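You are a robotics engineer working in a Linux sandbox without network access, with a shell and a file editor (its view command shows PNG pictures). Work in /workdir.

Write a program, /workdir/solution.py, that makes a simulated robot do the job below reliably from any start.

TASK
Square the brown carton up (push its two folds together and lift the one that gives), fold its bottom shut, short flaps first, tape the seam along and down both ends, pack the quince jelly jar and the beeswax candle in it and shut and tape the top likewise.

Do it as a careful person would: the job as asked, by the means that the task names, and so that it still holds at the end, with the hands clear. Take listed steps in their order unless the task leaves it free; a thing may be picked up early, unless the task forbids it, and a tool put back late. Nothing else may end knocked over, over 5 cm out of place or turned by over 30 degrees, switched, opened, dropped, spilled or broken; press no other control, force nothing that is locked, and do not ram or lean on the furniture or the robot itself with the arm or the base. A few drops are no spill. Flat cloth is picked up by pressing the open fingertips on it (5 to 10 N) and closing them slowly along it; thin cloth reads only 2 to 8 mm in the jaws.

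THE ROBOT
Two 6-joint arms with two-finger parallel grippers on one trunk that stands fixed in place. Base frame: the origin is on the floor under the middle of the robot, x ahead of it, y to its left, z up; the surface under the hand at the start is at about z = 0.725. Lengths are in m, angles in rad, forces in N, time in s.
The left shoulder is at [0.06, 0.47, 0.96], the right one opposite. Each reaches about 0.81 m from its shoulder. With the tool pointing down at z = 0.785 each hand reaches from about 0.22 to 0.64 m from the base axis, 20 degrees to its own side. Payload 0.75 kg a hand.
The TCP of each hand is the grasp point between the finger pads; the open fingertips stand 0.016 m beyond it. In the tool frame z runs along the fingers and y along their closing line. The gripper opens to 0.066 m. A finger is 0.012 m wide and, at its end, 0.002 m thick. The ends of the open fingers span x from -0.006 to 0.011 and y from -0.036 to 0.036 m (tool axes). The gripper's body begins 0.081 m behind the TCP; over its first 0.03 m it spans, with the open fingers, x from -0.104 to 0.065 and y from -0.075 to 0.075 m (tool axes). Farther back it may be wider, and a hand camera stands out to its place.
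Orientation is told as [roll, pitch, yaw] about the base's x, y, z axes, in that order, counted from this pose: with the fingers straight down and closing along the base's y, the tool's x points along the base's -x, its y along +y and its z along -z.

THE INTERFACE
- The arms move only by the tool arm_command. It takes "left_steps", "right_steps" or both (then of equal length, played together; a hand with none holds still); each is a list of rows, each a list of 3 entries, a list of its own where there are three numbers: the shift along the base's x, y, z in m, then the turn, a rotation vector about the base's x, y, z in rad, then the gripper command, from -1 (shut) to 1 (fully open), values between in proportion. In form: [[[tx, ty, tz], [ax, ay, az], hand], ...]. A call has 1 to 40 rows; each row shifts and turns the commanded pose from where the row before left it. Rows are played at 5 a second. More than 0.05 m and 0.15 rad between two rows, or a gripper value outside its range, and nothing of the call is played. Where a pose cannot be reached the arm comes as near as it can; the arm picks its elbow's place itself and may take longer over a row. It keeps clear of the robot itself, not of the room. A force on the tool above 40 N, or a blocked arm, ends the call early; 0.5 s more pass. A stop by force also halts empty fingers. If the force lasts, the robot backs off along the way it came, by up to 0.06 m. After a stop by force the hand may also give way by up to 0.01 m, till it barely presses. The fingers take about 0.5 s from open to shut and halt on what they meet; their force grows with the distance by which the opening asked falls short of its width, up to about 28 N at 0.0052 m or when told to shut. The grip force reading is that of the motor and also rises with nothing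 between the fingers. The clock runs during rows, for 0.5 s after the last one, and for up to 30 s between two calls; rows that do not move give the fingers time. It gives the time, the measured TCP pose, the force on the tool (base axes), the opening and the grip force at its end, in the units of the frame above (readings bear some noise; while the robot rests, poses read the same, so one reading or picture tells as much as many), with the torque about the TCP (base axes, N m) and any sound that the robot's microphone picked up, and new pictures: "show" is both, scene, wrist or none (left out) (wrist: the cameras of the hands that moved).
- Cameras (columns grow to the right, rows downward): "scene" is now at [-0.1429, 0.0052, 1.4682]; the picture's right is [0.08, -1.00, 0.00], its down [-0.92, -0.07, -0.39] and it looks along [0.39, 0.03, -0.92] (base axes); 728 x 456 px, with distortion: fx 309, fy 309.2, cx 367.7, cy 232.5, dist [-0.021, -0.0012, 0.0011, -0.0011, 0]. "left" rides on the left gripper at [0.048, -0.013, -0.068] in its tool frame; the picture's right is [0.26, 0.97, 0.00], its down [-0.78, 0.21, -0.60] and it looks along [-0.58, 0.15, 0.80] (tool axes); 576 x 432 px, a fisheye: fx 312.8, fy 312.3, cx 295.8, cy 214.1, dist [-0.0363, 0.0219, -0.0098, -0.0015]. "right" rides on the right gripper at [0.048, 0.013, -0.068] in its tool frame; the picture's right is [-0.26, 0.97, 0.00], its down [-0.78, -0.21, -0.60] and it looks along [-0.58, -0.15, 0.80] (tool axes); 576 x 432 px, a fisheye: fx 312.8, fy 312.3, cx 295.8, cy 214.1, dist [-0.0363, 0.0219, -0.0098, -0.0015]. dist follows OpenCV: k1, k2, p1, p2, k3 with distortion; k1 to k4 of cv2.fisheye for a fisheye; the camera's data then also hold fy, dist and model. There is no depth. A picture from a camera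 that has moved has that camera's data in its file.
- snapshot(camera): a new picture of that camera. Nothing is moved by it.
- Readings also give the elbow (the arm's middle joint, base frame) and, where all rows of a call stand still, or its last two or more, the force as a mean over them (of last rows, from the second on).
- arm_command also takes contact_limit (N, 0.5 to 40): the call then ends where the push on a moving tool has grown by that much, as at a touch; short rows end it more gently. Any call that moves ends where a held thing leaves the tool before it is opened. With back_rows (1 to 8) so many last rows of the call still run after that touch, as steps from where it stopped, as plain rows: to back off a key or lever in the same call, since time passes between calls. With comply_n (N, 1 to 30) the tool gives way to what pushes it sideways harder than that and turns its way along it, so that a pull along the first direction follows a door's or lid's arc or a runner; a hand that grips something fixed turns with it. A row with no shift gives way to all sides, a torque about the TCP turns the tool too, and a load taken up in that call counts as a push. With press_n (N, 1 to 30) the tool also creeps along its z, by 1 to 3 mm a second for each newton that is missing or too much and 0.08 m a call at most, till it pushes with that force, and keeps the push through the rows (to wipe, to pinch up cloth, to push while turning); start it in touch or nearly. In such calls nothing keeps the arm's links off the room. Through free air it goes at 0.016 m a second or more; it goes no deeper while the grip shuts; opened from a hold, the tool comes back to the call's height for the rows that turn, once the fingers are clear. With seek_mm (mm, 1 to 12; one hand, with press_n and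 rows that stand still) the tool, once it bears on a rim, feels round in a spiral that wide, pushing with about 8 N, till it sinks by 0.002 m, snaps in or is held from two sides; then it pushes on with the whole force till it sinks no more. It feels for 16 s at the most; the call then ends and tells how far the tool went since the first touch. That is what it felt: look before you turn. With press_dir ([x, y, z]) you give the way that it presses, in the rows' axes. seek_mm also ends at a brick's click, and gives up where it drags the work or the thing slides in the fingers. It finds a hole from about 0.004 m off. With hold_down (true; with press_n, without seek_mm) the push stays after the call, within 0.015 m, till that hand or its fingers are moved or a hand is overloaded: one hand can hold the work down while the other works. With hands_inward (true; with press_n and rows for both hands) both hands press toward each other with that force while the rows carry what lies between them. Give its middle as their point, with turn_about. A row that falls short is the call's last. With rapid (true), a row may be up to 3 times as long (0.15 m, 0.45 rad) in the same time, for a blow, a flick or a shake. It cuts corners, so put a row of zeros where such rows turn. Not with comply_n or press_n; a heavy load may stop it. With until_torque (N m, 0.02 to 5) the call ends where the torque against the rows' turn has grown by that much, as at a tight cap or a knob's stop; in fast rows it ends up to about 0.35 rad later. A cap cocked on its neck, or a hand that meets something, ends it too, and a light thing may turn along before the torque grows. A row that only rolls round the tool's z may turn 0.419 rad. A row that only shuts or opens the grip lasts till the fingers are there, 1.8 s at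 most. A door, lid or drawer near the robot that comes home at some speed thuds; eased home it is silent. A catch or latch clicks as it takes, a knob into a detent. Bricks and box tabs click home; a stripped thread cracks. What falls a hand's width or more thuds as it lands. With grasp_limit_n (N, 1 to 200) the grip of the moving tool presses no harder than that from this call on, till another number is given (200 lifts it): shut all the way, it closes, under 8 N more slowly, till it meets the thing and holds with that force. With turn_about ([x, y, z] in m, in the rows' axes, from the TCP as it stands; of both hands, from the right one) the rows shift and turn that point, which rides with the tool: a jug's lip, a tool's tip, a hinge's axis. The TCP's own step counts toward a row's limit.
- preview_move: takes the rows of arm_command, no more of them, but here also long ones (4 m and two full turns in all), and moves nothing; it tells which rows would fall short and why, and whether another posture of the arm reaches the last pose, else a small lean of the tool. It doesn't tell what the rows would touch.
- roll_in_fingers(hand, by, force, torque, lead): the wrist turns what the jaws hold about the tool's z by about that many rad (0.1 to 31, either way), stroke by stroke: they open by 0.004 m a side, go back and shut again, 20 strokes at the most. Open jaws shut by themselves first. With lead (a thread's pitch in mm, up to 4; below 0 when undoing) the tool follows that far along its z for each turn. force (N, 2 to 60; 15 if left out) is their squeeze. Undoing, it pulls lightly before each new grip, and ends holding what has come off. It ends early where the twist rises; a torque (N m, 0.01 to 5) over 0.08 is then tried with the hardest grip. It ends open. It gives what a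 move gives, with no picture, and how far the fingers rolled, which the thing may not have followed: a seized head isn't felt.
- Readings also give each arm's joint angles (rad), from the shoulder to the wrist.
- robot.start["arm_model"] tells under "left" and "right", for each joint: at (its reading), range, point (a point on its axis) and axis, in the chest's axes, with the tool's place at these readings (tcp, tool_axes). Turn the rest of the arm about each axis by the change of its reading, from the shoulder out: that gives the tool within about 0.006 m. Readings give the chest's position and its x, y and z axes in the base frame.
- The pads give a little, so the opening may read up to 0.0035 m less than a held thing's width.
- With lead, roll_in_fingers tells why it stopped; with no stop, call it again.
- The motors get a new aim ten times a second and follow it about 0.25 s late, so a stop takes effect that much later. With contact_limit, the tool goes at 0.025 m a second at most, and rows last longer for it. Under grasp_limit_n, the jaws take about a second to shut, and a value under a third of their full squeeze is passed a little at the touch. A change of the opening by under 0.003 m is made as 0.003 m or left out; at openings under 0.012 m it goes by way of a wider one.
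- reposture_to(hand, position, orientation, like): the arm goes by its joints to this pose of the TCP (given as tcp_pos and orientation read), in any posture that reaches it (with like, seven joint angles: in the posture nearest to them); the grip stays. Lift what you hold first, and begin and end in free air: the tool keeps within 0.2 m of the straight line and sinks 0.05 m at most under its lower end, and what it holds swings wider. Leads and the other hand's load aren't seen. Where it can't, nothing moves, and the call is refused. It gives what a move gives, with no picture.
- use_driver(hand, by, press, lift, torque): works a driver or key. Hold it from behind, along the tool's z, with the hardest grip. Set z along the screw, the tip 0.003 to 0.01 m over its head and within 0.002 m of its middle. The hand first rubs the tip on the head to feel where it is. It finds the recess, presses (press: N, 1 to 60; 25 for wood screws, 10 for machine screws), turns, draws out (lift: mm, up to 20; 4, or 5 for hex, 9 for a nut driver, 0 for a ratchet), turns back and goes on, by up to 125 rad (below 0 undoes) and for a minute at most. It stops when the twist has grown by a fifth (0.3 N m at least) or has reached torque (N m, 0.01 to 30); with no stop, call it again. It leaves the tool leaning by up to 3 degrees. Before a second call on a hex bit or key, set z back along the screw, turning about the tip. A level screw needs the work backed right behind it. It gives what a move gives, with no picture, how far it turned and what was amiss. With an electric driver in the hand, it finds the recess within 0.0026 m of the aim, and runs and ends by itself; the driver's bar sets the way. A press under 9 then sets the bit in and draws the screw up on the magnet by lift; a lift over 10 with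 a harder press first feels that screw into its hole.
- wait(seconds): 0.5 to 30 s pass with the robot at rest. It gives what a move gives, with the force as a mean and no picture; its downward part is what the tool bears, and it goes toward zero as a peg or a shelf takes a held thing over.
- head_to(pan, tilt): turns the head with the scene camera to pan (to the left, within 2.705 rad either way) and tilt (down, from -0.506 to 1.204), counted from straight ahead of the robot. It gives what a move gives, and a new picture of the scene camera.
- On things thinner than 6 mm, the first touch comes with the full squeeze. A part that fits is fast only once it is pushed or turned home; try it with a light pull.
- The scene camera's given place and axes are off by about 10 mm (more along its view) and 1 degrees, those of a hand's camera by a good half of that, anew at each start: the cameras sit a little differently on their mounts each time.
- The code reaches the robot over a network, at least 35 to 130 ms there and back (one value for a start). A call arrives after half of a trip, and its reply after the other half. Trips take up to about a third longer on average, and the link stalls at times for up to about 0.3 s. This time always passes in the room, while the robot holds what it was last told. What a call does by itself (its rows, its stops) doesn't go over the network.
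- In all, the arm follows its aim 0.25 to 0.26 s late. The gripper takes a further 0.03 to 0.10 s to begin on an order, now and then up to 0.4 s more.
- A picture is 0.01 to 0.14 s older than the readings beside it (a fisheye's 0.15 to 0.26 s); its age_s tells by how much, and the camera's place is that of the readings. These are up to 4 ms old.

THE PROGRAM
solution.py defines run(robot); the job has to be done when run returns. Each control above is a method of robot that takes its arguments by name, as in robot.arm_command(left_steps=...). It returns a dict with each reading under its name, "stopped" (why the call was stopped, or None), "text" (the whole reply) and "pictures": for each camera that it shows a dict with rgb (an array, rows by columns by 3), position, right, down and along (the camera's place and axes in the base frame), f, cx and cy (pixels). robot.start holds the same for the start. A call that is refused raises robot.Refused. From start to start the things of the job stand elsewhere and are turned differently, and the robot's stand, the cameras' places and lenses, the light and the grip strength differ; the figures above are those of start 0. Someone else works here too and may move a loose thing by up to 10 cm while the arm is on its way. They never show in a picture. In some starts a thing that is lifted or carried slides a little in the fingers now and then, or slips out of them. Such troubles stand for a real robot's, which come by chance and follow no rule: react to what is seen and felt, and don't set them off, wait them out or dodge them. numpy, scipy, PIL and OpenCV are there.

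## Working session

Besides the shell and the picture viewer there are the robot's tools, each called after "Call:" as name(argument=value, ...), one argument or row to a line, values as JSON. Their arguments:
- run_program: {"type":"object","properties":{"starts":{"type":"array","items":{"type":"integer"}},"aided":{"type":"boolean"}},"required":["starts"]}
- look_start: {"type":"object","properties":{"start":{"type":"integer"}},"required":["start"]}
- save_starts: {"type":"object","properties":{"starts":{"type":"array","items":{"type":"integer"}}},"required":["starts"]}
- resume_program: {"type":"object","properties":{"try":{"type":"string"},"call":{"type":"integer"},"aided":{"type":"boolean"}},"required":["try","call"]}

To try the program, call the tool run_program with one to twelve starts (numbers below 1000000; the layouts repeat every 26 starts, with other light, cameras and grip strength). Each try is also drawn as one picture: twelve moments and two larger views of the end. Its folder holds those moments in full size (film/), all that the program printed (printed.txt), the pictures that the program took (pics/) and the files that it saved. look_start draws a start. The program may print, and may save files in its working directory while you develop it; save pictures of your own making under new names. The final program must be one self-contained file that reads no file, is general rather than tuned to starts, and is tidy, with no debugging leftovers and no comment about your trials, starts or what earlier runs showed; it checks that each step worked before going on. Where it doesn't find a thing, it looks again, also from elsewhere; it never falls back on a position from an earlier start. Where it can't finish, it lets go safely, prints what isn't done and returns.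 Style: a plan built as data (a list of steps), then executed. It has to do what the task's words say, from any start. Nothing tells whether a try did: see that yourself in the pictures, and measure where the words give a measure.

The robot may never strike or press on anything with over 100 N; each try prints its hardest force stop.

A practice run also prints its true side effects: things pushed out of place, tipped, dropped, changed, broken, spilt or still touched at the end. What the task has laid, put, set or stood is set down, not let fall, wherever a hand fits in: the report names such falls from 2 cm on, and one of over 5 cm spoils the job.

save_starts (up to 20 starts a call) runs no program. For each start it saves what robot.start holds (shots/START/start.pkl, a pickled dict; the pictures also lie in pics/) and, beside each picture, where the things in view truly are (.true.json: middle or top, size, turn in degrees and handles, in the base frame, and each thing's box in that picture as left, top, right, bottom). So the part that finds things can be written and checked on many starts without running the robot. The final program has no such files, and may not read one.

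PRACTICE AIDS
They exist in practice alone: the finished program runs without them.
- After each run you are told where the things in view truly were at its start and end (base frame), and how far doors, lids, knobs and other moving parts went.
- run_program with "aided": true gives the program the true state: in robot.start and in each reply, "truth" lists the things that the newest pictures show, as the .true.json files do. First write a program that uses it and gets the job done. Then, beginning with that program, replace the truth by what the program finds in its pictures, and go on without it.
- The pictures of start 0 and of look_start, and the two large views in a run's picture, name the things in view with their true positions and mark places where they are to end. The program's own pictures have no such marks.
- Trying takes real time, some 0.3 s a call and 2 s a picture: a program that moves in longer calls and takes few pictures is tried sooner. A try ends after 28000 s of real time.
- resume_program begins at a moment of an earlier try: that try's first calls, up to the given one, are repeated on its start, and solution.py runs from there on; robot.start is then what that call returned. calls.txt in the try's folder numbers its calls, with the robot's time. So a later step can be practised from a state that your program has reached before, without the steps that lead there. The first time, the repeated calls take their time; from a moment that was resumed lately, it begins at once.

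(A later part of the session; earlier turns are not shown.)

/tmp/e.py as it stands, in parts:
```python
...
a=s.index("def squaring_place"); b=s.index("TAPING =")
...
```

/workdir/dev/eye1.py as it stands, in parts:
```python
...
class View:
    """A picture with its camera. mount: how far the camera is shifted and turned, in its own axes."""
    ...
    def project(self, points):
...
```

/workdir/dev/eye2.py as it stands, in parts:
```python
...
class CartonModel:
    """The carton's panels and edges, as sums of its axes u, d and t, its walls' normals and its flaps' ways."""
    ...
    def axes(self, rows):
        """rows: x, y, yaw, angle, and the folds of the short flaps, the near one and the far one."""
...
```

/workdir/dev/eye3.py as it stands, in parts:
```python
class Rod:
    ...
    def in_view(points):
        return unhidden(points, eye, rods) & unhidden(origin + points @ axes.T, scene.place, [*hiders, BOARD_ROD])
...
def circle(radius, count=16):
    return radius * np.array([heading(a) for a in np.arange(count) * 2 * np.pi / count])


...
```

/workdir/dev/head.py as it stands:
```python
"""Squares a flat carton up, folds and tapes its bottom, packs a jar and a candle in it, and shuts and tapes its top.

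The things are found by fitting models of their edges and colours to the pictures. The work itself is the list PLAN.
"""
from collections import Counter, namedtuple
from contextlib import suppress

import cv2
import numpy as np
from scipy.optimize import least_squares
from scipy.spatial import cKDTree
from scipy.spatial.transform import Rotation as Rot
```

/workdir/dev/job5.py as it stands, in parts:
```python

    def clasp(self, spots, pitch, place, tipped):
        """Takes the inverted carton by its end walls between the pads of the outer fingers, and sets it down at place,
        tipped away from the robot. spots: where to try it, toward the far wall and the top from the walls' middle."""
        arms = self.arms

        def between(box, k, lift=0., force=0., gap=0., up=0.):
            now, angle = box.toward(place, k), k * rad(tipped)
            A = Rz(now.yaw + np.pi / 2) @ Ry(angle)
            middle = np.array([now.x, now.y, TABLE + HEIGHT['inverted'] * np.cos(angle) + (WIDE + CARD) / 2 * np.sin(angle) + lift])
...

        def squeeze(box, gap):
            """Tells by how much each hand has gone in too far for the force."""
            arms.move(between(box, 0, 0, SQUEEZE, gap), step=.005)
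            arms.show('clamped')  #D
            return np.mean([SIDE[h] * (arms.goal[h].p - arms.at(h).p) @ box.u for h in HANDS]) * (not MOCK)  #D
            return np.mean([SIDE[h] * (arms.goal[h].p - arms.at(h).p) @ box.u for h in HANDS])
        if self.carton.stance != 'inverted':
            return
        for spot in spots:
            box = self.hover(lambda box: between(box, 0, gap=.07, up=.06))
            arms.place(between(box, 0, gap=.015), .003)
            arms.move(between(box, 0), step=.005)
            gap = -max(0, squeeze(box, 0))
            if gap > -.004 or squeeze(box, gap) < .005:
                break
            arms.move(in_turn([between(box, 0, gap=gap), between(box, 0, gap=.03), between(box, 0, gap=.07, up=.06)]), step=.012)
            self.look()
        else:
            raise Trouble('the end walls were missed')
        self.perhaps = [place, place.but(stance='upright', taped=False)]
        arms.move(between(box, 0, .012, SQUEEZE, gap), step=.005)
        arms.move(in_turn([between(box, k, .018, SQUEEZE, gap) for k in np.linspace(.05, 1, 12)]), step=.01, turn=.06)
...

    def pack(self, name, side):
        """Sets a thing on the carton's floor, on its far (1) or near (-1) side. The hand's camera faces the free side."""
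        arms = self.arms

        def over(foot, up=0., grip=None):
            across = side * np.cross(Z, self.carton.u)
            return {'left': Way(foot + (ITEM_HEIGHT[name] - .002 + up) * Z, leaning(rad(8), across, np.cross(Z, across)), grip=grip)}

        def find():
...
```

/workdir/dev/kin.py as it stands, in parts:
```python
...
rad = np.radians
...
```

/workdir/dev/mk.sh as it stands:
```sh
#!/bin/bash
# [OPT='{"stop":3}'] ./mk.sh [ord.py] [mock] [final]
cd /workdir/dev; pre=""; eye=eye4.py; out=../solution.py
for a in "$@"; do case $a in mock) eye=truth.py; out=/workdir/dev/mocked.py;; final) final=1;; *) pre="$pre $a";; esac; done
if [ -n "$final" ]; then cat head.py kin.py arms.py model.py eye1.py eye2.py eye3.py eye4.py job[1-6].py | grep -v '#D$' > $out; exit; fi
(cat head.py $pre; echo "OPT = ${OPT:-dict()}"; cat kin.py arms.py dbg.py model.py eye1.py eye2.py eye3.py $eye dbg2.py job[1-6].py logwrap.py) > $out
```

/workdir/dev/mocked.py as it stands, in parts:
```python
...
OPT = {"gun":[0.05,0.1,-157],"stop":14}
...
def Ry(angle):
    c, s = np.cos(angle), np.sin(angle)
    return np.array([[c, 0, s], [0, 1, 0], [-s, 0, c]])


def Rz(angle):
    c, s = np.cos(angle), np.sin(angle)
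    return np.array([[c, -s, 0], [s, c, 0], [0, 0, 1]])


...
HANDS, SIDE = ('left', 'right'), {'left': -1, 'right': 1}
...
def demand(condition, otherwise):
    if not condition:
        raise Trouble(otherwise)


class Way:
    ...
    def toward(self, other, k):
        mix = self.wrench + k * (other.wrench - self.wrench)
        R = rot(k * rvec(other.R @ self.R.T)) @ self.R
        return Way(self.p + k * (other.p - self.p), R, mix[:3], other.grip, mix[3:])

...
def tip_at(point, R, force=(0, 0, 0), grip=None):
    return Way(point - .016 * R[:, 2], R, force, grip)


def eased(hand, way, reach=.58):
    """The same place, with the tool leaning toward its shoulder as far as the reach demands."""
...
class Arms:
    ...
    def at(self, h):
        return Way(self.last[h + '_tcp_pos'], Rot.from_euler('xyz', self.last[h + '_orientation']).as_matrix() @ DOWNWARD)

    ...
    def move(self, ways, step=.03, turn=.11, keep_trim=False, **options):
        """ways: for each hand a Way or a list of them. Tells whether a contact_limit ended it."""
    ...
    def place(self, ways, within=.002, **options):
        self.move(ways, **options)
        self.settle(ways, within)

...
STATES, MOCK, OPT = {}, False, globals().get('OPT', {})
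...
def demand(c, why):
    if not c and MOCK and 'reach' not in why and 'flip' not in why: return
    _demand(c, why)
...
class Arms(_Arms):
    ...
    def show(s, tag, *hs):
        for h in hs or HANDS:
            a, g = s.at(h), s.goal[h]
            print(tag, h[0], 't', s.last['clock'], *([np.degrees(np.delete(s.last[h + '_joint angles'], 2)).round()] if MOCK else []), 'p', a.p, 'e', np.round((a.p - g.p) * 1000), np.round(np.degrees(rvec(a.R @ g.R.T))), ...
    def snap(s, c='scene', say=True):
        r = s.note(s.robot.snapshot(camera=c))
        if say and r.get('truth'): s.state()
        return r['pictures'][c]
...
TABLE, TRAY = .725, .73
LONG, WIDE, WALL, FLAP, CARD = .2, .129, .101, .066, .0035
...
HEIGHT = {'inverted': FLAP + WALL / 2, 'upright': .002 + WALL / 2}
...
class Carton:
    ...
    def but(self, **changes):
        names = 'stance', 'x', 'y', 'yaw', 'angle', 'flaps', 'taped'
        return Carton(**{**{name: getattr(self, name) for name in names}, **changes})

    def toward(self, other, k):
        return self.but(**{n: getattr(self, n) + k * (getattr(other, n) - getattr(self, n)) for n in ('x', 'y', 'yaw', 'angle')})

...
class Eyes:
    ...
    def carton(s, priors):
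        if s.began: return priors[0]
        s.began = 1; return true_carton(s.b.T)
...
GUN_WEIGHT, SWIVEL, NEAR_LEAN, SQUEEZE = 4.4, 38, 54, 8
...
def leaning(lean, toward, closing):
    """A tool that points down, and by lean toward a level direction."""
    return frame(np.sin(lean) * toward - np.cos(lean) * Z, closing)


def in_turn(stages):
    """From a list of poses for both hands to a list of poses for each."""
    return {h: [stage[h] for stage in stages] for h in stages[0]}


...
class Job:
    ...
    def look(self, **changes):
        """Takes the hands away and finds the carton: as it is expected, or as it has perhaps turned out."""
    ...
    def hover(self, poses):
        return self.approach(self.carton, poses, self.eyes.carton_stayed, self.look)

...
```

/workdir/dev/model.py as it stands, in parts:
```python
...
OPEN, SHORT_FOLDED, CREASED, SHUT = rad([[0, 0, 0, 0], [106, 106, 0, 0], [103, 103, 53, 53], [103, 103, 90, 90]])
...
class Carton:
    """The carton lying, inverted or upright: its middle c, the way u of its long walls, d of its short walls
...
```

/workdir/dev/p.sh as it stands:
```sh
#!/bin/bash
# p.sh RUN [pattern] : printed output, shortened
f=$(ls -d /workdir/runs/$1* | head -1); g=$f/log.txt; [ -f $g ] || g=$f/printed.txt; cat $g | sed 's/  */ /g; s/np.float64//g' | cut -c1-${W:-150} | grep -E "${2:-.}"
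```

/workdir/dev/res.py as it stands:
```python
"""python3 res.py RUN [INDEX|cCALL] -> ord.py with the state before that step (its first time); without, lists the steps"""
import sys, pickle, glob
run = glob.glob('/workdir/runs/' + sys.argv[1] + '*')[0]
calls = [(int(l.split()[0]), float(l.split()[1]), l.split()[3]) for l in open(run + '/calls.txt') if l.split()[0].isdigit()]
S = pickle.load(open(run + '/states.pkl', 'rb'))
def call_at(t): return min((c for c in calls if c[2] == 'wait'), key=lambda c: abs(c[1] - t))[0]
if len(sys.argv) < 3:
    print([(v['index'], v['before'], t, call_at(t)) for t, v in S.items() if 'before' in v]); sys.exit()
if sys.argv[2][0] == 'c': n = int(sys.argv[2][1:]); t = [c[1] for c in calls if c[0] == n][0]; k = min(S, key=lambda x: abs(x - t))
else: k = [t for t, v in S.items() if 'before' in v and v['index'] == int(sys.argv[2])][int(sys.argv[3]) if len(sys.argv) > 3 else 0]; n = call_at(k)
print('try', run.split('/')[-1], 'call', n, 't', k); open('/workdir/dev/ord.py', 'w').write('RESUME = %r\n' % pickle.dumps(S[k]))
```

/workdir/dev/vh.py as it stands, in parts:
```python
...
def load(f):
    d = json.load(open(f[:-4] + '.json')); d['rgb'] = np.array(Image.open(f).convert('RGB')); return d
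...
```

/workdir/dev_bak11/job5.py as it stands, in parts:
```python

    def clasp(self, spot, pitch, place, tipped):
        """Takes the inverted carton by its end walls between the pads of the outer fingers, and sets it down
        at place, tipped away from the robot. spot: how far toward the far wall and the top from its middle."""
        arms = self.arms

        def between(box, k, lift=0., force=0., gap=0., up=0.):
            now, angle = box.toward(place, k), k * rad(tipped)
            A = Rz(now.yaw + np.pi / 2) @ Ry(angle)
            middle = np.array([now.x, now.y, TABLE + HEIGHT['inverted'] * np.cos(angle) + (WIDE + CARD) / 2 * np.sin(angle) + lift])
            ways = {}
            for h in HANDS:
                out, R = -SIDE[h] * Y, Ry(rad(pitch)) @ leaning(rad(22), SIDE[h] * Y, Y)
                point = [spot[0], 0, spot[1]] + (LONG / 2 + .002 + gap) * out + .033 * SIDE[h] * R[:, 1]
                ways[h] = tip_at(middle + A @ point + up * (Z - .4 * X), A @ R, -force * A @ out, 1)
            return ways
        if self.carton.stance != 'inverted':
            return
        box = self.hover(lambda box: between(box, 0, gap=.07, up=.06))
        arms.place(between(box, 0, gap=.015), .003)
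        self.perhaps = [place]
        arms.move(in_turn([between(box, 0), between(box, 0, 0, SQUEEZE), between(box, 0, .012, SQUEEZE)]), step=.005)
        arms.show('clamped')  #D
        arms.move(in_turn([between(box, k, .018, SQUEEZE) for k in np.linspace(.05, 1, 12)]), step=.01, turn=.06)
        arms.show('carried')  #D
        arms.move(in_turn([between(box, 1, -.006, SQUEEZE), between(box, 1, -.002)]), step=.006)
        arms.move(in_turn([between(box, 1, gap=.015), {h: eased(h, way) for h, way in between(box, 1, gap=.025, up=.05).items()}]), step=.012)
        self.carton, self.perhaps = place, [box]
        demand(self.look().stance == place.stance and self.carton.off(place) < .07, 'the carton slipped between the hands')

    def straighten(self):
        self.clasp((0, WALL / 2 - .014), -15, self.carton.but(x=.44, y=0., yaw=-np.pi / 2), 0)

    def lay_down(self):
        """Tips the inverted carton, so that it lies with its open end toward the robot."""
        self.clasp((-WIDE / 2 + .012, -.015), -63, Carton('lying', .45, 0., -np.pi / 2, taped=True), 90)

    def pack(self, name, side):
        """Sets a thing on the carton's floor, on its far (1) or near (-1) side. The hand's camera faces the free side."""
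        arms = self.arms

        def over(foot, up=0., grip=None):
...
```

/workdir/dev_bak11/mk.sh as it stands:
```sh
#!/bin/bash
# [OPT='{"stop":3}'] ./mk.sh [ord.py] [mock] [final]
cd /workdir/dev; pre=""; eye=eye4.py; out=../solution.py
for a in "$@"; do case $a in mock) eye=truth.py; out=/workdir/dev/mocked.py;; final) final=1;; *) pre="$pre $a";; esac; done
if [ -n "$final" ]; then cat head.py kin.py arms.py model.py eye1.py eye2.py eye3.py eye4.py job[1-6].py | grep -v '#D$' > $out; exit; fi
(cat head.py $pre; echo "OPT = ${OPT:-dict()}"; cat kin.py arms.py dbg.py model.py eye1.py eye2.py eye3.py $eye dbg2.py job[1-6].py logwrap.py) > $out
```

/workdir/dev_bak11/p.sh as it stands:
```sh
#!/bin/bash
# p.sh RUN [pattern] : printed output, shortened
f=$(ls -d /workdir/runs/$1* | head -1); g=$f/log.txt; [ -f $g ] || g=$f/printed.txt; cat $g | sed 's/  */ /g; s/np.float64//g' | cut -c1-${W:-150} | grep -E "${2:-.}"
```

```bash
cd /workdir/dev; W=200 ./p.sh 083 | head -70
```

```text
==== STEP 13 lay_down t 523.9
 TRUE wall 87 b[105 105 91 91] t[0 0 1 1] ton [0.373, -0.005, 0.841] y-88.0 t90
 stayed? 0 mm q 1.84
clamped l t 534.4 p [0.358 0.054 0.845] e [-12. -14. 6.] [ 0. 0. -3.] F [-0.1, 3.0, 0.6] op 0.0661
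clamped r t 534.4 p [ 0.363 -0.072 0.844] e [-14. 15. 5.] [-1. -1. 2.] F [-0.4, -1.7, 0.9] op 0.0661
clamped l t 535.5 p [0.358 0.038 0.846] e [-12. -15. 7.] [ 0. 0. -3.] F [-1.1, 2.2, 0.3] op 0.0661
clamped r t 535.5 p [ 0.359 -0.057 0.846] e [-17. 16. 7.] [-1. -1. 3.] F [-0.3, -2.2, 1.4] op 0.0661
 seen carton inverted [0.457 0.062] yaw -103 angle 87 [103. 90. 90.] q 1.97 err [1. 1. 0. 0.]
 TRUE wall 87 b[105 105 91 91] t[0 ? 0 ?] ton [0.392, 0.08, 0.841] y-103.0 t90
 TRUE wall 87 b[105 105 91 91] t[0 0 0 1] ton [0.392, 0.08, 0.841] y-103.0 t90
 stayed? 2 mm q 1.66
clamped l t 556.2 p [0.403 0.131 0.841] e [-13. -20. 2.] [ 0. 0. -3.] F [-1.9, 1.0, 0.9] op 0.0661
clamped r t 556.2 p [0.373 0.011 0.839] e [-8. 12. -0.] [-0. -0. 2.] F [-0.8, -3.3, 1.0] op 0.0659
clamped l t 557.6 p [0.398 0.115 0.843] e [-15. -20. 5.] [-0. -0. -3.] F [-0.8, 0.4, 0.4] op 0.0661
clamped r t 557.6 p [0.375 0.029 0.84 ] e [-10. 14. 1.] [ 0. -1. 2.] F [-0.9, -3.2, 1.6] op 0.0659
 seen carton inverted [0.502 0.107] yaw -124 angle 86 [103. 90. 90.] q 1.91 err [ 0. 0. 1. -1.]
 TRUE wall 87 b[105 105 91 91] t[1 ? -0 ?] ton [0.45, 0.148, 0.841] y-125.0 t90
 TRUE wall 87 b[105 105 91 91] t[1 0 -0 1] ton [0.45, 0.148, 0.841] y-125.0 t90
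 stayed? 2 mm q 1.38
clamped l t 580.0 p [0.482 0.177 0.835] e [-20. -24. -4.] [ 0. 1. -4.] F [-0.3, -0.1, -1.8] op 0.0661
clamped r t 580.0 p [0.414 0.078 0.839] e [-1. 6. 0.] [-0. -1. 1.] F [-1.4, -1.9, 0.3] op 0.0659
clamped l t 581.3 p [0.471 0.163 0.834] e [-21. -23. -5.] [-0. 1. -4.] F [3.0, 0.3, -2.8] op 0.0661
clamped r t 581.3 p [0.425 0.087 0.831] e [ 1. 2. -8.] [-0. -0. 0.] F [-0.5, 3.2, -1.2] op 0.0659
 seen carton inverted [0.563 0.138] yaw -142 angle 87 [103. 90. 90.] q 1.89 err [ 0. 1. -0. -0.]
 TRUE wall 87 b[105 105 91 91] t[3 0 -0 ?] ton [0.525, 0.191, 0.841] y-143.0 t90
Setback (lay it on its side): the end walls were missed
 at t 590.9 lay_down:1593 clasp:1577
 TRUE wall 87 b[105 105 91 91] t[3 0 -0 ?] ton [0.525, 0.191, 0.841] y-143.0 t90
 seen carton inverted [0.562 0.137] yaw -143 angle 87 [103. 90. 90.] q 2.06 err [-1. 1. -0. 0.]
 TRUE wall 87 b[105 105 91 91] t[3 0 -0 ?] ton [0.525, 0.191, 0.841] y-143.0 t90
==== STEP 12 straighten t 602.7
 TRUE wall 87 b[105 105 91 91] t[3 0 -0 1] ton [0.525, 0.191, 0.841] y-143.0 t90
 stayed? 1 mm q 1.45
clamped l t 614.8 p [0.619 0.194 0.901] e [ 2. 3. -2.] [0. 0. 0.] F [3.2, 6.1, 0.7] op 0.0661
clamped r t 614.8 p [0.494 0.089 0.896] e [-0. -2. -4.] [-1. 1. -1.] F [-8.5, -8.1, -1.1] op 0.0661
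carried l t 622.2 p [0.433 0.078 0.917] e [ 0. 1. -4.] [ 2. -0. -1.] F [3.1, 4.3, -0.3] op 0.0661
carried r t 622.2 p [ 0.43 -0.074 0.928] e [-3. 3. 7.] [0. 1. 0.] F [2.6, -3.6, 0.3] op 0.0661
 seen carton inverted [ 0.443 -0.005] yaw -93 angle 85 [103. 90. 90.] q 2.02 err [ 1. -1. 1. -2.]
 TRUE wall 87 b[105 105 91 91] t[1 0 ? ?] ton [0.376, 0.003, 0.841] y-93.0 t90
==== STEP 13 lay_down t 634.1
 TRUE wall 87 b[105 105 91 91] t[1 0 1 1] ton [0.376, 0.003, 0.841] y-93.0 t90
 stayed? 1 mm q 1.86
clamped l t 644.8 p [0.368 0.066 0.841] e [-11. -9. 3.] [ 1. -0. -2.] F [-1.4, 4.6, -0.3] op 0.0661
clamped r t 644.8 p [ 0.364 -0.068 0.846] e [-7. 11. 7.] [0. 0. 2.] F [-1.1, -4.3, 0.6] op 0.0661
clamped l t 646.0 p [0.377 0.065 0.841] e [-1. 0. 2.] [ 1. -0. -0.] F [-2.5, 10.8, 1.8] op 0.0661
clamped r t 646.0 p [ 0.372 -0.067 0.846] e [-0. 2. 7.] [-0. -0. 1.] F [-2.2, -11.1, 3.3] op 0.0661
carried l t 654.7 p [0.466 0.082 0.897] e [18. 15. 20.] [-1. -2. -0.] F [-1.0, 18.6, 18.2] op 0.0661
carried r t 654.7 p [ 0.46 -0.073 0.907] e [13. -5. 30.] [ 2. -2. -0.] F [-2.4, -16.2, 21.6] op 0.0661
 seen carton lying [ 0.512 -0.032] yaw -96 angle 92 [0. 0. 0.] q 2.16 err [-0. -2. -1. -1.]
 TRUE wall 87 b[? ? ? ?] t[-1 1 1 ?] ton [0.513, -0.027, 0.86] y-95.0 t180
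Setback (lay it on its side): the carton slipped between the hands
 at t 663.6 lay_down:1593 clasp:1585 demand:301 demand:96
 TRUE wall 87 b[? ? ? ?] t[-1 1 1 ?] ton [0.513, -0.027, 0.86] y-95.0 t180
 seen carton lying [ 0.512 -0.032] yaw -95 angle 93 [0. 0. 0.] q 2.15 err [-1. -2. -1. -0.]
 TRUE wall 87 b[? ? ? ?] t[-1 1 1 ?] ton [0.513, -0.027, 0.86] y-95.0 t180
==== STEP 12 straighten t 669.7
==== STEP 13 lay_down t 670.8
==== STEP 14 stand t 671.8
 TRUE wall 87 b[102 ? 90 91] t[-1 1 1 1] ton [0.513, -0.027, 0.86] y-95.0 t180
 stayed? 6 mm q 1.36
pinch l t 682.7 p [0.415 0.068 0.779] e [-10. -9. 1.] [ 1. -0. -2.] F [-0.6, -1.5, 2.9] op 0.0025
pinch r t 682.7 p [ 0.399 -0.115 0.781] e [-7. 10. 4.] [-0. -0. 3.] F [0.0, 3.8, 0.3] op 0.0027
turned l t 694.5 p [0.315 0.101 0.91 ] e [-1. -1. 1.] [ 0. -0. 0.] F [3.1, -3.8, -0.8] op 0.0025
turned r t 694.5 p [ 0.317 -0.102 0.908] e [ 1. 0. -1.] [-0. 0. -0.] F [-2.0, -1.2, -0.2] op 0.0025
 STOP stopped in row 13 (left hand): the force on the tool changed by as much as was asked; the commanded pose now l
down l t 698.0 p [0.314 0.102 0.874] e [0. 0. 0.] [0. 0. 0.] F [-0.6, 0.6, -0.9] op 0.0025
down r t 698.0 p [ 0.316 -0.103 0.866] e [0. 0. 0.] [0. 0. 0.] F [-0.3, -0.5, -0.5] op 0.0025
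 seen carton upright [ 0.328 -0.008] yaw -91 angle 94 [0. 0. 0.] q 2.22 err [-0. -0. -0. 1.]
 TRUE wall 87 b[101 101 ? ?] t[-1 1 1 1] ton [0.395, -0.006, 0.777] y-91.0 t90
==== STEP 15 pack t 709.0
```

View /workdir/runs/083_start5/film.png

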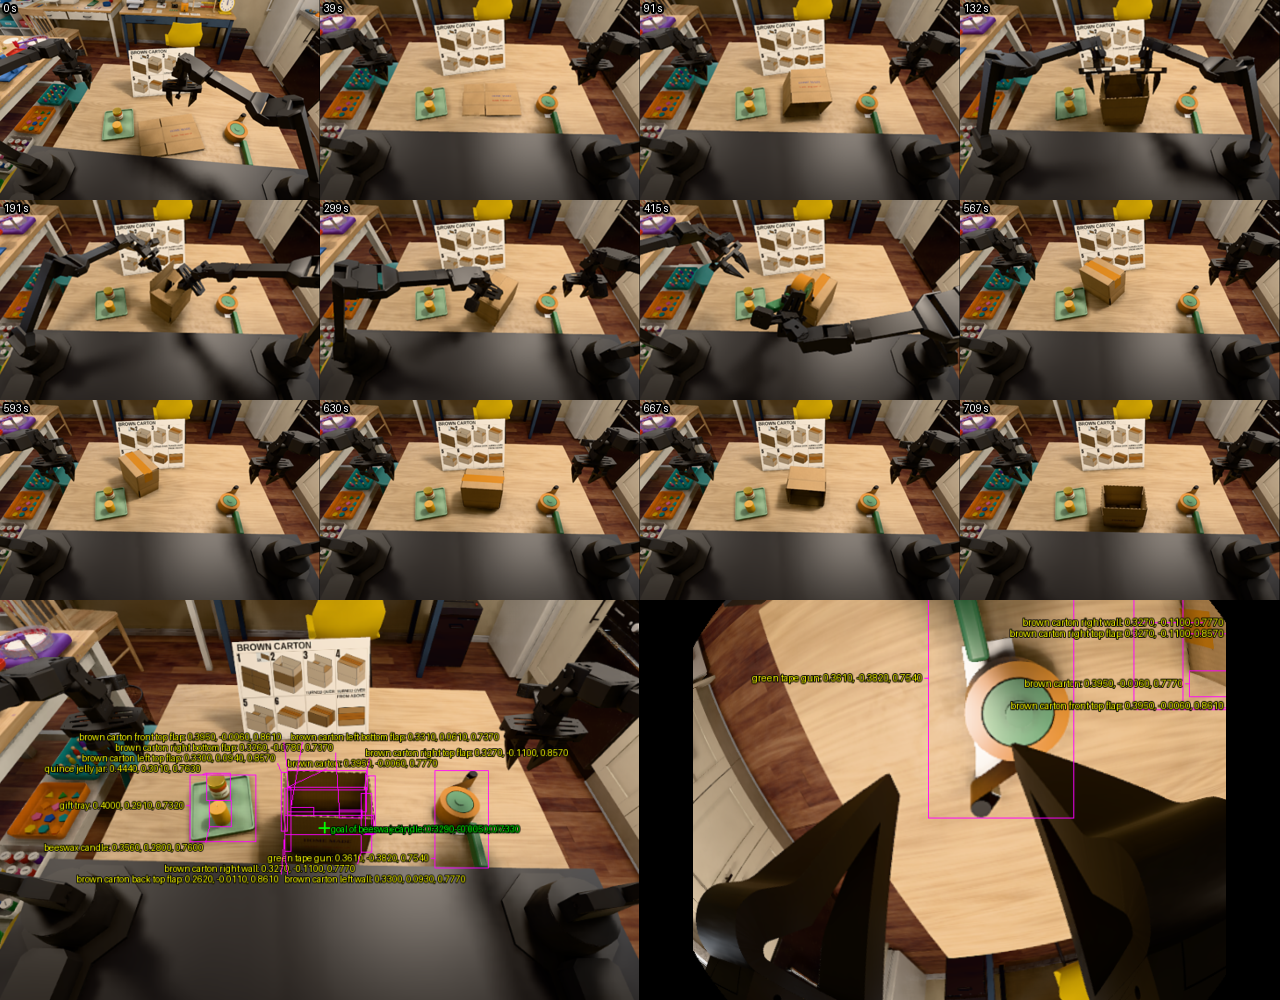

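```bash
cd /workdir/dev; python3 - <<'E'
s=open('job5.py').read()
s=s.replace("""            arms.place(between(box, 0, gap=.015), .003)
            arms.move(between(box, 0), step=.005)
            gap = -max(0, squeeze(box, 0))
""","""            shots()  #D
            arms.place(between(box, 0, gap=.015), .003)
            shots()  #D
            arms.move(between(box, 0), step=.005)
            shots()  #D
            gap = -max(0, squeeze(box, 0))
            shots()  #D
            if 'shots' in OPT: raise SystemError  #D
""").replace("""        def squeeze(box, gap):""","""        def shots():  #D
            if 'shots' in OPT: arms.show('shot'); arms.snap(); arms.snap('left', False); arms.snap('right', False)  #D
  #D
        def squeeze(box, gap):""")
open('job5.py','w').write(s)
E
OPT='{"stop":15,"shots":1}' ./mk.sh ord.py
```

```text
(no output)
```

Call:
resume_program(
  try="082_start5",
  call=304,
  aided=true,
)

```text
start 5: the program ran to its end; ended at 536 s after 20 calls; force stops 0; side effects: none; picture: runs/084_start5/film.png
truly, at the start (base frame, m): brown carton middle [0.341, 0.059, 0.727], turned -75.0 degrees; quince jelly jar middle [0.444, 0.301, 0.763], turned -76.0 degrees; brown carton inside top [0.298, 0.047, 0.793], turned -75.0 degrees; beeswax candle middle [0.356, 0.28, 0.76], turned 14.0 degrees; brown carton back wall middle [0.375, -0.066, 0.735], turned to 178.0 degrees (shut 90.0, open 0.0); brown carton back bottom flap middle [0.294, -0.088, 0.735], turned to 0.0 degrees (shut 90.0, open 0.0); brown carton back top flap middle [0.456, -0.045, 0.735], turned to 0.0 degrees (shut 90.0, open 0.0); brown carton left wall middle [0.332, 0.093, 0.733], turned to 2.0 degrees (shut 90.0, open 0.0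); brown carton front bottom flap middle [0.26, 0.037, 0.727], turned to 0.0 degrees (shut 90.0, open 0.0); brown carton left bottom flap middle [0.255, 0.072, 0.733], turned to 0.0 degrees (shut 90.0, open 0.0); brown carton front top flap middle [0.422, 0.081, 0.727], turned to 0.0 degrees (shut 90.0, open 0.0); brown carton left top flap middle [0.409, 0.114, 0.733], turned to 0.0 degrees (shut 90.0, open 0.0); gift tray middle [0.4, 0.29, 0.732], turned -76.0 degrees; green tape gun middle [0.357, -0.372, 0.754], turned -1.0 degrees
truly, at the end (base frame, m): brown carton middle [0.399, 0.033, 0.841], turned -91.0 degrees; quince jelly jar middle [0.444, 0.301, 0.763], turned -76.0 degrees; brown carton inside top [0.466, 0.031, 0.886], turned -91.0 degrees; beeswax candle middle [0.356, 0.28, 0.76], turned 14.0 degrees; brown carton right wall middle [0.464, -0.074, 0.841], turned to 86.9 degrees (shut 90.0, open 0.0); brown carton front bottom flap middle [0.432, 0.032, 0.892], turned to 90.5 degrees (shut 90.0, open 0.0); brown carton front top flap middle [0.399, 0.033, 0.758], turned to 0.4 degrees (shut 90.0, open 0.0); brown carton right bottom flap middle [0.466, -0.042, 0.88], turned to 105.2 degrees (shut 90.0, open 0.0); brown carton left bottom flap middle [0.466, 0.098, 0.88], turned to 105.0 degrees (shut 90.0, open 0.0); brown carton left wall middle [0.468, 0.13, 0.841], turned to 86.9 degrees (shut 90.0, open 0.0); brown carton right top flap middle [0.463, -0.074, 0.762], turned to 0.0 degrees (shut 90.0, open 0.0); brown carton left top flap middle [0.468, 0.13, 0.762], turned to -0.0 degrees (shut 90.0, open 0.0); brown carton back bottom flap middle [0.499, 0.024, 0.892], turned to 90.8 degrees (shut 90.0, open 0.0); brown carton back top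 flap middle [0.532, 0.023, 0.758], turned to 0.8 degrees (shut 90.0, open 0.0); gift tray middle [0.4, 0.29, 0.732], turned -76.0 degrees; green tape gun middle [0.361, -0.382, 0.754], turned -3.0 degrees
truly, parts that move: brown carton back wall turns from 90 (shut) to 0 (open) degrees: 178 at the start, 93.1 to 178 on the way, 93.1 at the end; brown carton back bottom flap turns from 90 (shut) to 0 (open) degrees: 0 at the start, 0 to 90.8 on the way, 90.8 at the end; brown carton back top flap turns from 90 (shut) to 0 (open) degrees: 0 at the start, 0 to 0.8 on the way, 0.8 at the end; brown carton left wall turns from 90 (shut) to 0 (open) degrees: 2 at the start, 2 to 86.9 on the way, 86.9 at the end; brown carton front bottom flap turns from 90 (shut) to 0 (open) degrees: 0 at the start, 0 to 90.5 on the way, 90.5 at the end; brown carton left bottom flap turns from 90 (shut) to 0 (open) degrees: 0 at the start, 0 to 105 on the way, 105 at the end; brown carton front top flap turns from 90 (shut) to 0 (open) degrees: 0 at the start, 0 to 0.9 on the way, 0.4 at the end; brown carton left top flap turns from 90 (shut) to 0 (open) degrees: 0 at the start, 0 to 0 on the way, -0 at the end
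EXC SystemError() at lay_down:1601 clasp:1579
```

```bash
cd /workdir/dev; W=200 ./p.sh 084; ls ../runs/084_start5/pics; cat mont.py
```

```text
==== STEP 13 lay_down t 523.9
 TRUE wall 87 b[105 105 91 91] t[0 0 1 1] ton [0.373, -0.005, 0.841] y-88.0 t90
 stayed? 0 mm q 1.89
shot l t 529.3 p [0.342 0.142 0.907] e [-1. 4. 9.] [ 1. 1. -0.] F [0.7, -0.6, 1.2] op 0.0661
shot r t 529.3 p [ 0.356 -0.159 0.903] e [ 0. -2. 4.] [-2. -0. -1.] F [0.4, 0.6, 0.9] op 0.0661
 TRUE wall 87 b[105 105 91 91] t[0 0 1 1] ton [0.373, -0.005, 0.841] y-88.0 t90
shot l t 532.8 p [0.367 0.081 0.838] e [-1. -2. -0.] [-0. -0. -0.] F [0.4, 1.3, 2.0] op 0.0661
shot r t 532.8 p [ 0.376 -0.101 0.839] e [-1. 1. 1.] [ 0. 0. -0.] F [0.3, 0.3, 0.6] op 0.0661
 TRUE wall 87 b[105 105 91 91] t[0 0 0 ?] ton [0.399, 0.033, 0.841] y-91.0 t90
shot l t 534.1 p [0.369 0.07 0.841] e [-1. 2. 2.] [ 1. 0. -0.] F [-0.8, 1.9, 1.1] op 0.0661
shot r t 534.1 p [ 0.375 -0.089 0.839] e [-2. -2. 0.] [-1. -0. -0.] F [-1.7, -2.2, -0.1] op 0.0661
 TRUE wall 87 b[105 105 91 91] t[0 0 0 1] ton [0.399, 0.033, 0.841] y-91.0 t90
clamped l t 535.6 p [0.357 0.052 0.845] e [-13. -16. 6.] [ 0. 0. -3.] F [0.3, 2.1, 0.7] op 0.0661
clamped r t 535.6 p [ 0.359 -0.072 0.841] e [-17. 15. 3.] [-1. -1. 3.] F [-0.1, -2.3, 0.2] op 0.0661
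shot l t 535.6 p [0.357 0.052 0.845] e [-13. -16. 6.] [ 0. 0. -3.] F [0.3, 2.1, 0.7] op 0.0661
shot r t 535.6 p [ 0.359 -0.072 0.841] e [-17. 15. 3.] [-1. -1. 3.] F [-0.1, -2.3, 0.2] op 0.0661
 TRUE wall 87 b[105 105 91 91] t[0 0 0 1] ton [0.399, 0.033, 0.841] y-91.0 t90
EXC SystemError() at lay_down:1601 clasp:1579
353_scene.json
353_scene.png
354_scene.json
354_scene.png
355_left.json
355_left.png
356_right.json
356_right.png
360_scene.json
360_scene.png
361_left.json
361_left.png
362_right.json
362_right.png
364_scene.json
364_scene.png
365_left.json
365_left.png
366_right.json
366_right.png
368_scene.json
368_scene.png
369_left.json
369_left.png
370_right.json
370_right.png
import sys
from PIL import Image, ImageDraw
def mont(files, cols=3, scale=1.0, out='/workdir/v/a.png', crop=None, rot=False):
    ims=[Image.open(f).convert('RGB') for f in files]
    if rot: ims=[i.rotate(180) if 'scene' not in f else i for i,f in zip(ims,files)]
    if crop: ims=[i.crop(crop) for i in ims]
    ims=[i.resize((int(i.width*scale),int(i.height*scale)),Image.LANCZOS) for i in ims]
    w=max(i.width for i in ims); h=max(i.height for i in ims)
    W=Image.new('RGB',(w*min(cols,len(ims)),h*((len(ims)+cols-1)//cols)))
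    for k,(i,f) in enumerate(zip(ims,files)):
        ImageDraw.Draw(i).text((3,3),f.split('/')[-1],fill=(0,255,255))
        W.paste(i,((k%cols)*w,(k//cols)*h))
    W.save(out)
if __name__=='__main__':
    import argparse
    a=argparse.ArgumentParser(); a.add_argument('files',nargs='+'); a.add_argument('-c',type=int,default=3); a.add_argument('-s',type=float,default=1); a.add_argument('-o',default='/workdir/v/a.png'); a.add_argument('-k'); a.add_argument('-r',action='store_true')
    a=a.parse_args(); mont(a.files,a.c,a.s,a.o,tuple(map(int,a.k.split(','))) if a.k else None,a.r)
```

```bash
cd /workdir/runs/084_start5/pics; python3 /workdir/dev/mont.py 354_scene.png 360_scene.png -c 2 -s 2.2 -k 220,100,510,330 -o /workdir/v/b.png;  python3 /workdir/dev/mont.py 355_left.png 356_right.png 361_left.png 362_right.png -c 2 -s 1
```

```text
(no output)
```

View /workdir/v/b.png

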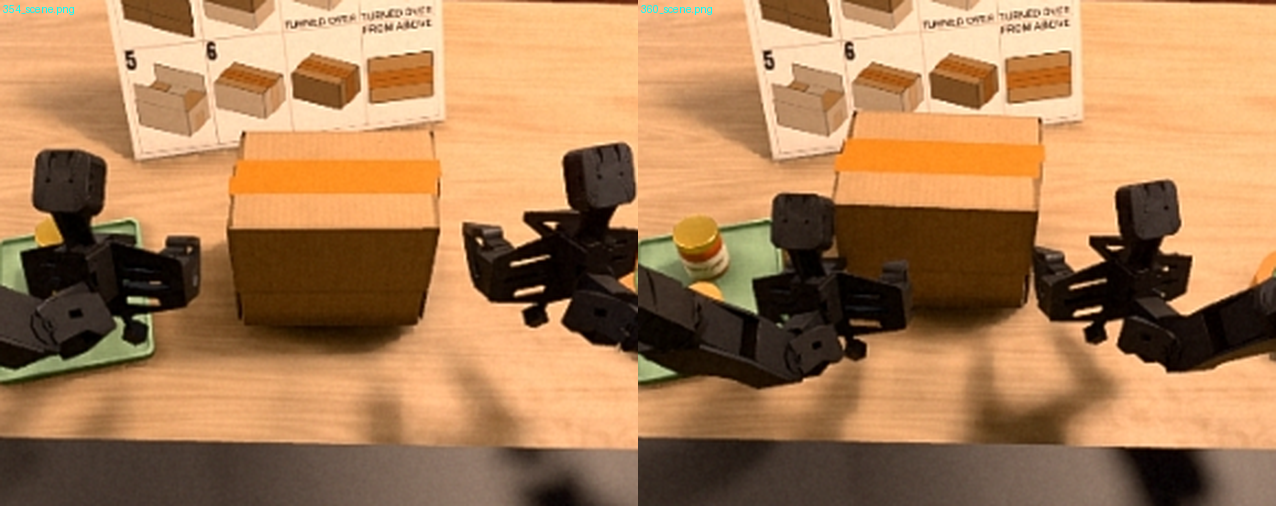

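View /workdir/v/a.png

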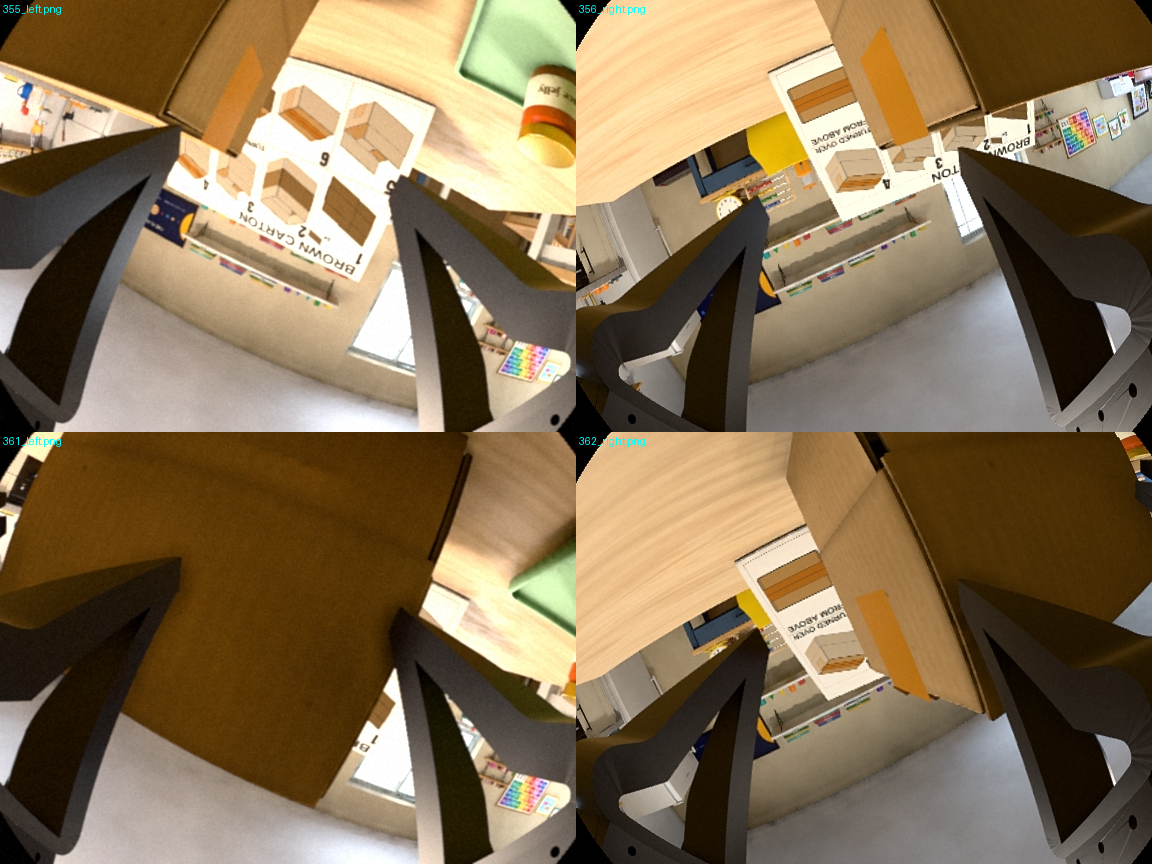

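```bash
cd /workdir/dev; cat > t34.py <<'E'
import json
exec(''.join(open(f).read() for f in 'head.py kin.py arms.py model.py eye1.py eye2.py eye3.py'.split()))
from PIL import Image
np.set_printoptions(precision=3, suppress=True, linewidth=200)
D='../runs/084_start5/pics/'
def pic(n):
    p=json.load(open(D+n+'.json')); p['rgb']=np.array(Image.open(D+n+'.png').convert('RGB')); return p
ims=[]
for n,c in (('355_left',(.4405,-.004,-88)),('356_right',(.4405,-.004,-88)),('361_left',(.466,.031,-91)),('362_right',(.466,.031,-91))):
    p=pic(n); v=View(p,np.zeros(6)); box=Carton('inverted',c[0],c[1],rad(c[2]),rad(87),SHUT,True)
    m=CartonModel(box); centre,axes=(a[0] for a in m.axes(box.row)); pts=(centre+m.points@axes)[m.in_view(box.row,v.place)]
    uv=(v.project(pts)+.5)*3-.5; im=p['rgb'].copy()
    for u in uv: cv2.circle(im,tuple(np.round(u).astype(int).tolist()),2,(0,255,255),-1)
    ims.append(im); print(n,v.place)
Image.fromarray(np.vstack([np.hstack(ims[:2]),np.hstack(ims[2:])])).save('/workdir/v/a.png')
E
python3 t34.py
```

```text
355_left [0.259 0.153 0.899]
356_right [ 0.274 -0.175  0.891]
361_left [0.285 0.091 0.827]
362_right [ 0.294 -0.119  0.827]
```

View /workdir/v/a.png

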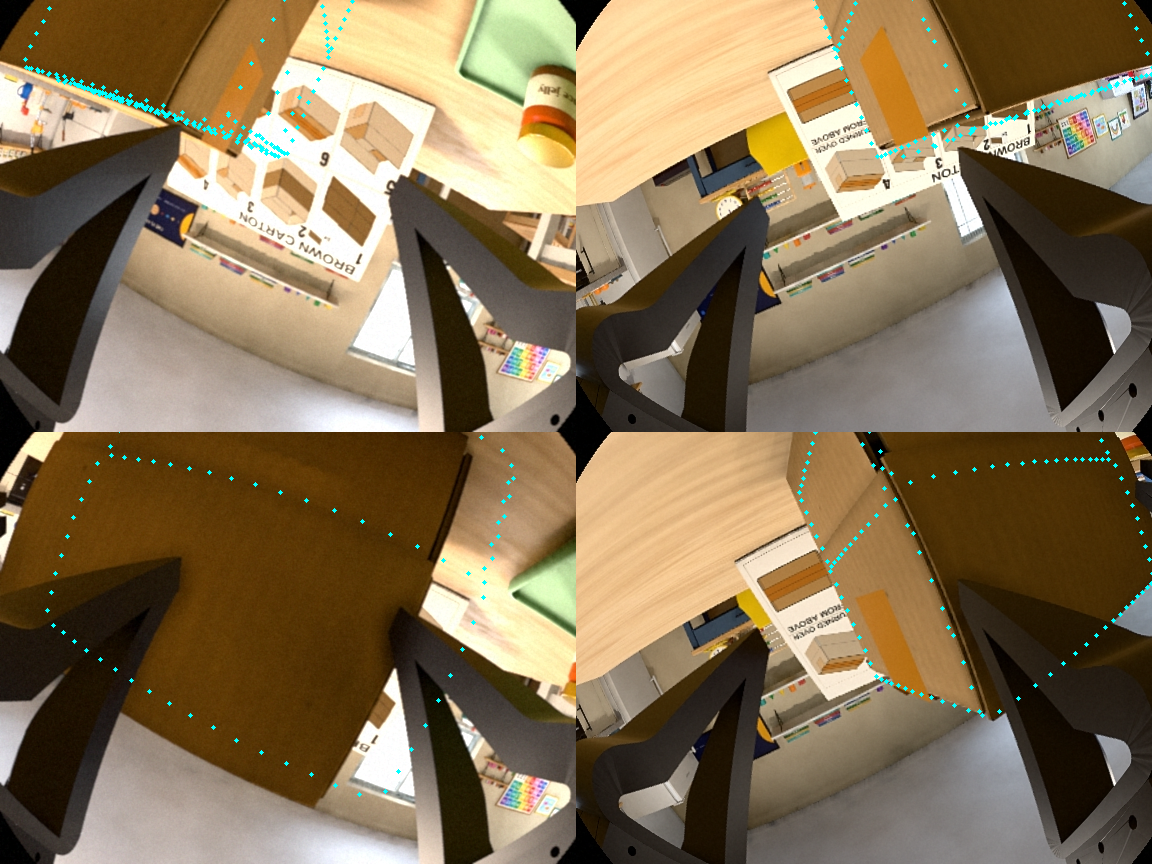

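```bash
cd /workdir/dev; python3 - <<'E'
s=open('job5.py').read()
a=s.index('    def clasp'); b=s.index('    def pack')
s=s[:a]+'''    def clasp(self, spot, pitch, place, tipped):
        """Takes the inverted carton by its end walls between the pads of the outer fingers, and sets it down
        at place, tipped away from the robot. spot: how far toward the far wall and the top from its middle."""
        arms = self.arms

        def between(box, k, gap, lift=0., force=0., back=0., up=0.):
            now, angle = box.toward(place, k), k * rad(tipped)
            A = Rz(now.yaw + np.pi / 2) @ Ry(angle)
            middle = np.array([now.x, now.y, TABLE + HEIGHT['inverted'] * np.cos(angle) + (WIDE + CARD) / 2 * np.sin(angle) + lift])
            ways = {}
            for h in HANDS:
                out, R = -SIDE[h] * Y, Ry(rad(pitch)) @ leaning(rad(22), SIDE[h] * Y, Y)
                point = [spot[0], 0, spot[1]] + (LONG / 2 + gap) * out + .033 * SIDE[h] * R[:, 1] + back * Ry(rad(pitch)) @ Z
                ways[h] = eased(h, tip_at(middle + A @ point + up * (Z - .4 * X), A @ R, -force * A @ out, 1), .59)
            return ways

        def gap_left():
            return np.mean([SIDE[h] * (arms.at(h).p - way.p) @ box.u for h, way in between(box, 0, 0).items()])
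        if self.carton.stance != 'inverted':
            return
        box = self.hover(lambda box: between(box, 0, .07, back=.03, up=.05))
        arms.place(between(box, 0, .03, back=.035), .004)
        arms.place(between(box, 0, .028), .003, step=.012)
        if 'shots' in OPT: arms.show('shot'); arms.snap(); arms.snap('left', False); arms.snap('right', False)  #D
        for limit in (5, 8):
            demand(arms.move(between(box, 0, -.03), step=.004, contact_limit=limit), 'the end walls were missed')
            gap = gap_left()
            arms.move(between(box, 0, gap, 0, SQUEEZE), step=.005)
            arms.show('clamped %.0f %.0f' % (gap * 1e3, gap_left() * 1e3))  #D
            if gap - gap_left() < .005:
                break
        if 'shots' in OPT: arms.show('shot'); arms.snap(); arms.snap('left', False); arms.snap('right', False)  #D
        self.perhaps = [place]
        arms.move(between(box, 0, gap, .02, SQUEEZE), step=.005)
        arms.move(in_turn([between(box, k, gap, .032, SQUEEZE) for k in np.linspace(.05, 1, 12)]), step=.01, turn=.06)
        arms.show('carried')  #D
        if 'shots' in OPT: arms.snap()  #D
        arms.move(between(box, 1, gap, -.006, SQUEEZE), step=.006)
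        arms.show('set')  #D
        arms.move(in_turn([between(box, 1, gap), between(box, 1, gap + .018), between(box, 1, gap + .03, up=.05)]), step=.01)
        self.carton, self.perhaps = place, [box]
        demand(self.look().stance == place.stance, 'the carton slipped between the hands')

    def straighten(self):
        self.clasp((0, WALL / 2 - .016), -15, self.carton.but(x=.45, y=0., yaw=-np.pi / 2), 0)

    def lay_down(self):
        """Tips the inverted carton, so that it lies with its open end toward the robot."""
        self.clasp((.022 - WIDE / 2, -.015), -63, Carton('lying', .445, 0., -np.pi / 2, taped=True), 90)

'''+s[b:]
open('job5.py','w').write(s)
E
OPT='{"stop":14}' ./mk.sh mock;  NEAR=.025 python3 mock.py ../shots/1 2>&1 | sed -n '/STEP 12/,/STEP 14/p' | cut -c1-200; python3 res.py 082_start5 12; OPT='{"stop":14,"shots":1}' ./mk.sh ord.py
```

```text
==== STEP 12 straighten t 339.4
   STOP touch
   ## near clasp:1507 {'hands': 0.017}
clamped -4 -25 l t 352.1 [ 68.  37.  67. -27.  65. 130.] p [ 0.349 -0.019  0.911] e [16.  5.  9.] [-1. -1.  1.] F [0.2, -0.1, 0.1] op 0.066
clamped -4 -25 r t 352.1 [ 37.  36.  72.  28.  69. -33.] p [ 0.426 -0.082  0.898] e [-23.  25.  -4.] [0. 1. 4.] F [-0.7, -0.4, -0.7] op 0.066
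   ## near clasp:1505 {'hands': 0.007}
   STOP touch
   ## near clasp:1507 {'hands': 0.002}
clamped -28 -50 l t 354.5 [ 66.  44.  57. -26.  69. 126.] p [ 0.369 -0.034  0.902] e [16.  4. -1.] [-0. -1.  1.] F [0.2, -0.1, 0.1] op 0.066
clamped -28 -50 r t 354.5 [ 40.  33.  76.  29.  67. -31.] p [ 0.404 -0.072  0.906] e [-25.  22.   4.] [0. 1. 3.] F [-0.7, -0.4, -0.7] op 0.066
   ## near clasp:1513 {'hands': 0.004}
   ## near clasp:1514 {'hands': 0.001}
carried l t 361.1 [49. 29. 77.  7. 48. 40.] p [0.426 0.026 0.934] e [-17. -21.  -1.] [-1.  0. -2.] F [0.2, -0.1, 0.1] op 0.066
carried r t 361.1 [49. 29. 77.  7. 48. 40.] p [ 0.427 -0.025  0.934] e [-16.  22.  -0.] [ 1. -0.  2.] F [-0.7, -0.4, -0.7] op 0.066
   ## near clasp:1517 {'hands': 0.001}
set l t 363.0 [49. 31. 81.  8. 42. 39.] p [0.425 0.029 0.891] e [-18. -18.  -5.] [-0.  0. -2.] F [0.2, -0.1, 0.1] op 0.066
set r t 363.0 [49. 31. 81.  8. 42. 39.] p [ 0.424 -0.028  0.891] e [-19.  19.  -5.] [0. 0. 2.] F [-0.7, -0.4, -0.7] op 0.066
   ## near clasp:1519 {'hands': 0.002}
==== STEP 13 lay_down t 369.5
   ## near clasp:1502 {'left-limit': 0.02, 'right-limit': 0.02}
   ## near clasp:1502 {'left-limit': 0.022, 'right-limit': 0.022}
   ## near clasp:1505 {'left-limit': 0.025, 'right-limit': 0.025}
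   STOP touch
clamped -3 -19 l t 380.7 [  66.   31.  118. -125.   44.  164.] p [0.37  0.056 0.848] e [-14. -16.   9.] [-1. -1. -3.] F [0.2, -0.1, 0.1] op 0.066
clamped -3 -19 r t 380.7 [  66.   31.  118. -125.   44.  164.] p [ 0.37  -0.056  0.848] e [-14.  16.   9.] [ 1. -1.  3.] F [-0.7, -0.4, -0.7] op 0.066
   ## near clasp:1505 {'hands': 0.012}
   STOP touch
   ## near clasp:1507 {'hands': 0.0}
clamped -26 -44 l t 383.1 [  67.   35.  112. -121.   43.  159.] p [0.369 0.032 0.839] e [-14. -18.   1.] [-0. -0. -3.] F [0.2, -0.1, 0.1] op 0.066
clamped -26 -44 r t 383.1 [  67.   35.  112. -121.   43.  159.] p [ 0.369 -0.032  0.839] e [-14.  18.   1.] [ 0. -0.  3.] F [-0.7, -0.4, -0.7] op 0.066
   ## near clasp:1513 {'hands': 0.001}
   ## near clasp:1514 {'hands': 0.0}
carried l t 392.1 [39. 57. 38. 34. 93. 42.] p [0.425 0.029 0.889] e [-18. -20.  -1.] [-1.  0. -2.] F [0.2, -0.1, 0.1] op 0.066
carried r t 392.1 [39. 57. 38. 34. 93. 42.] p [ 0.425 -0.029  0.889] e [-18.  20.  -1.] [1. 0. 2.] F [-0.7, -0.4, -0.7] op 0.066
   ## near clasp:1517 {'hands': 0.0}
set l t 394.0 [39. 58. 42. 34. 88. 38.] p [0.423 0.031 0.847] e [-19. -19.  -5.] [-1.  1. -2.] F [0.2, -0.1, 0.1] op 0.066
set r t 394.0 [39. 58. 42. 34. 88. 38.] p [ 0.424 -0.031  0.847] e [-19.  19.  -5.] [1. 1. 2.] F [-0.7, -0.4, -0.7] op 0.066
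   ## near clasp:1519 {'hands': 0.0}
==== STEP 14 stand t 401.1
try 082_start5 call 290 t 493.9
```

```bash
cd /workdir/dev; python3 - <<'E'
s=open('job5.py').read()
s=s.replace("between(box, 0, -.03), step=.004","between(box, 0, -.026), step=.004")
s=s.replace("""        self.perhaps = [place]
        arms.move(between(box, 0, gap, .02""","""        demand(gap - gap_left() < .009, 'the end walls give no hold')
        self.perhaps = [place]
        arms.move(between(box, 0, gap, .02""")
open('job5.py','w').write(s)
E
OPT='{"stop":14,"shots":1}' ./mk.sh ord.py
```

```text
(no output)
```

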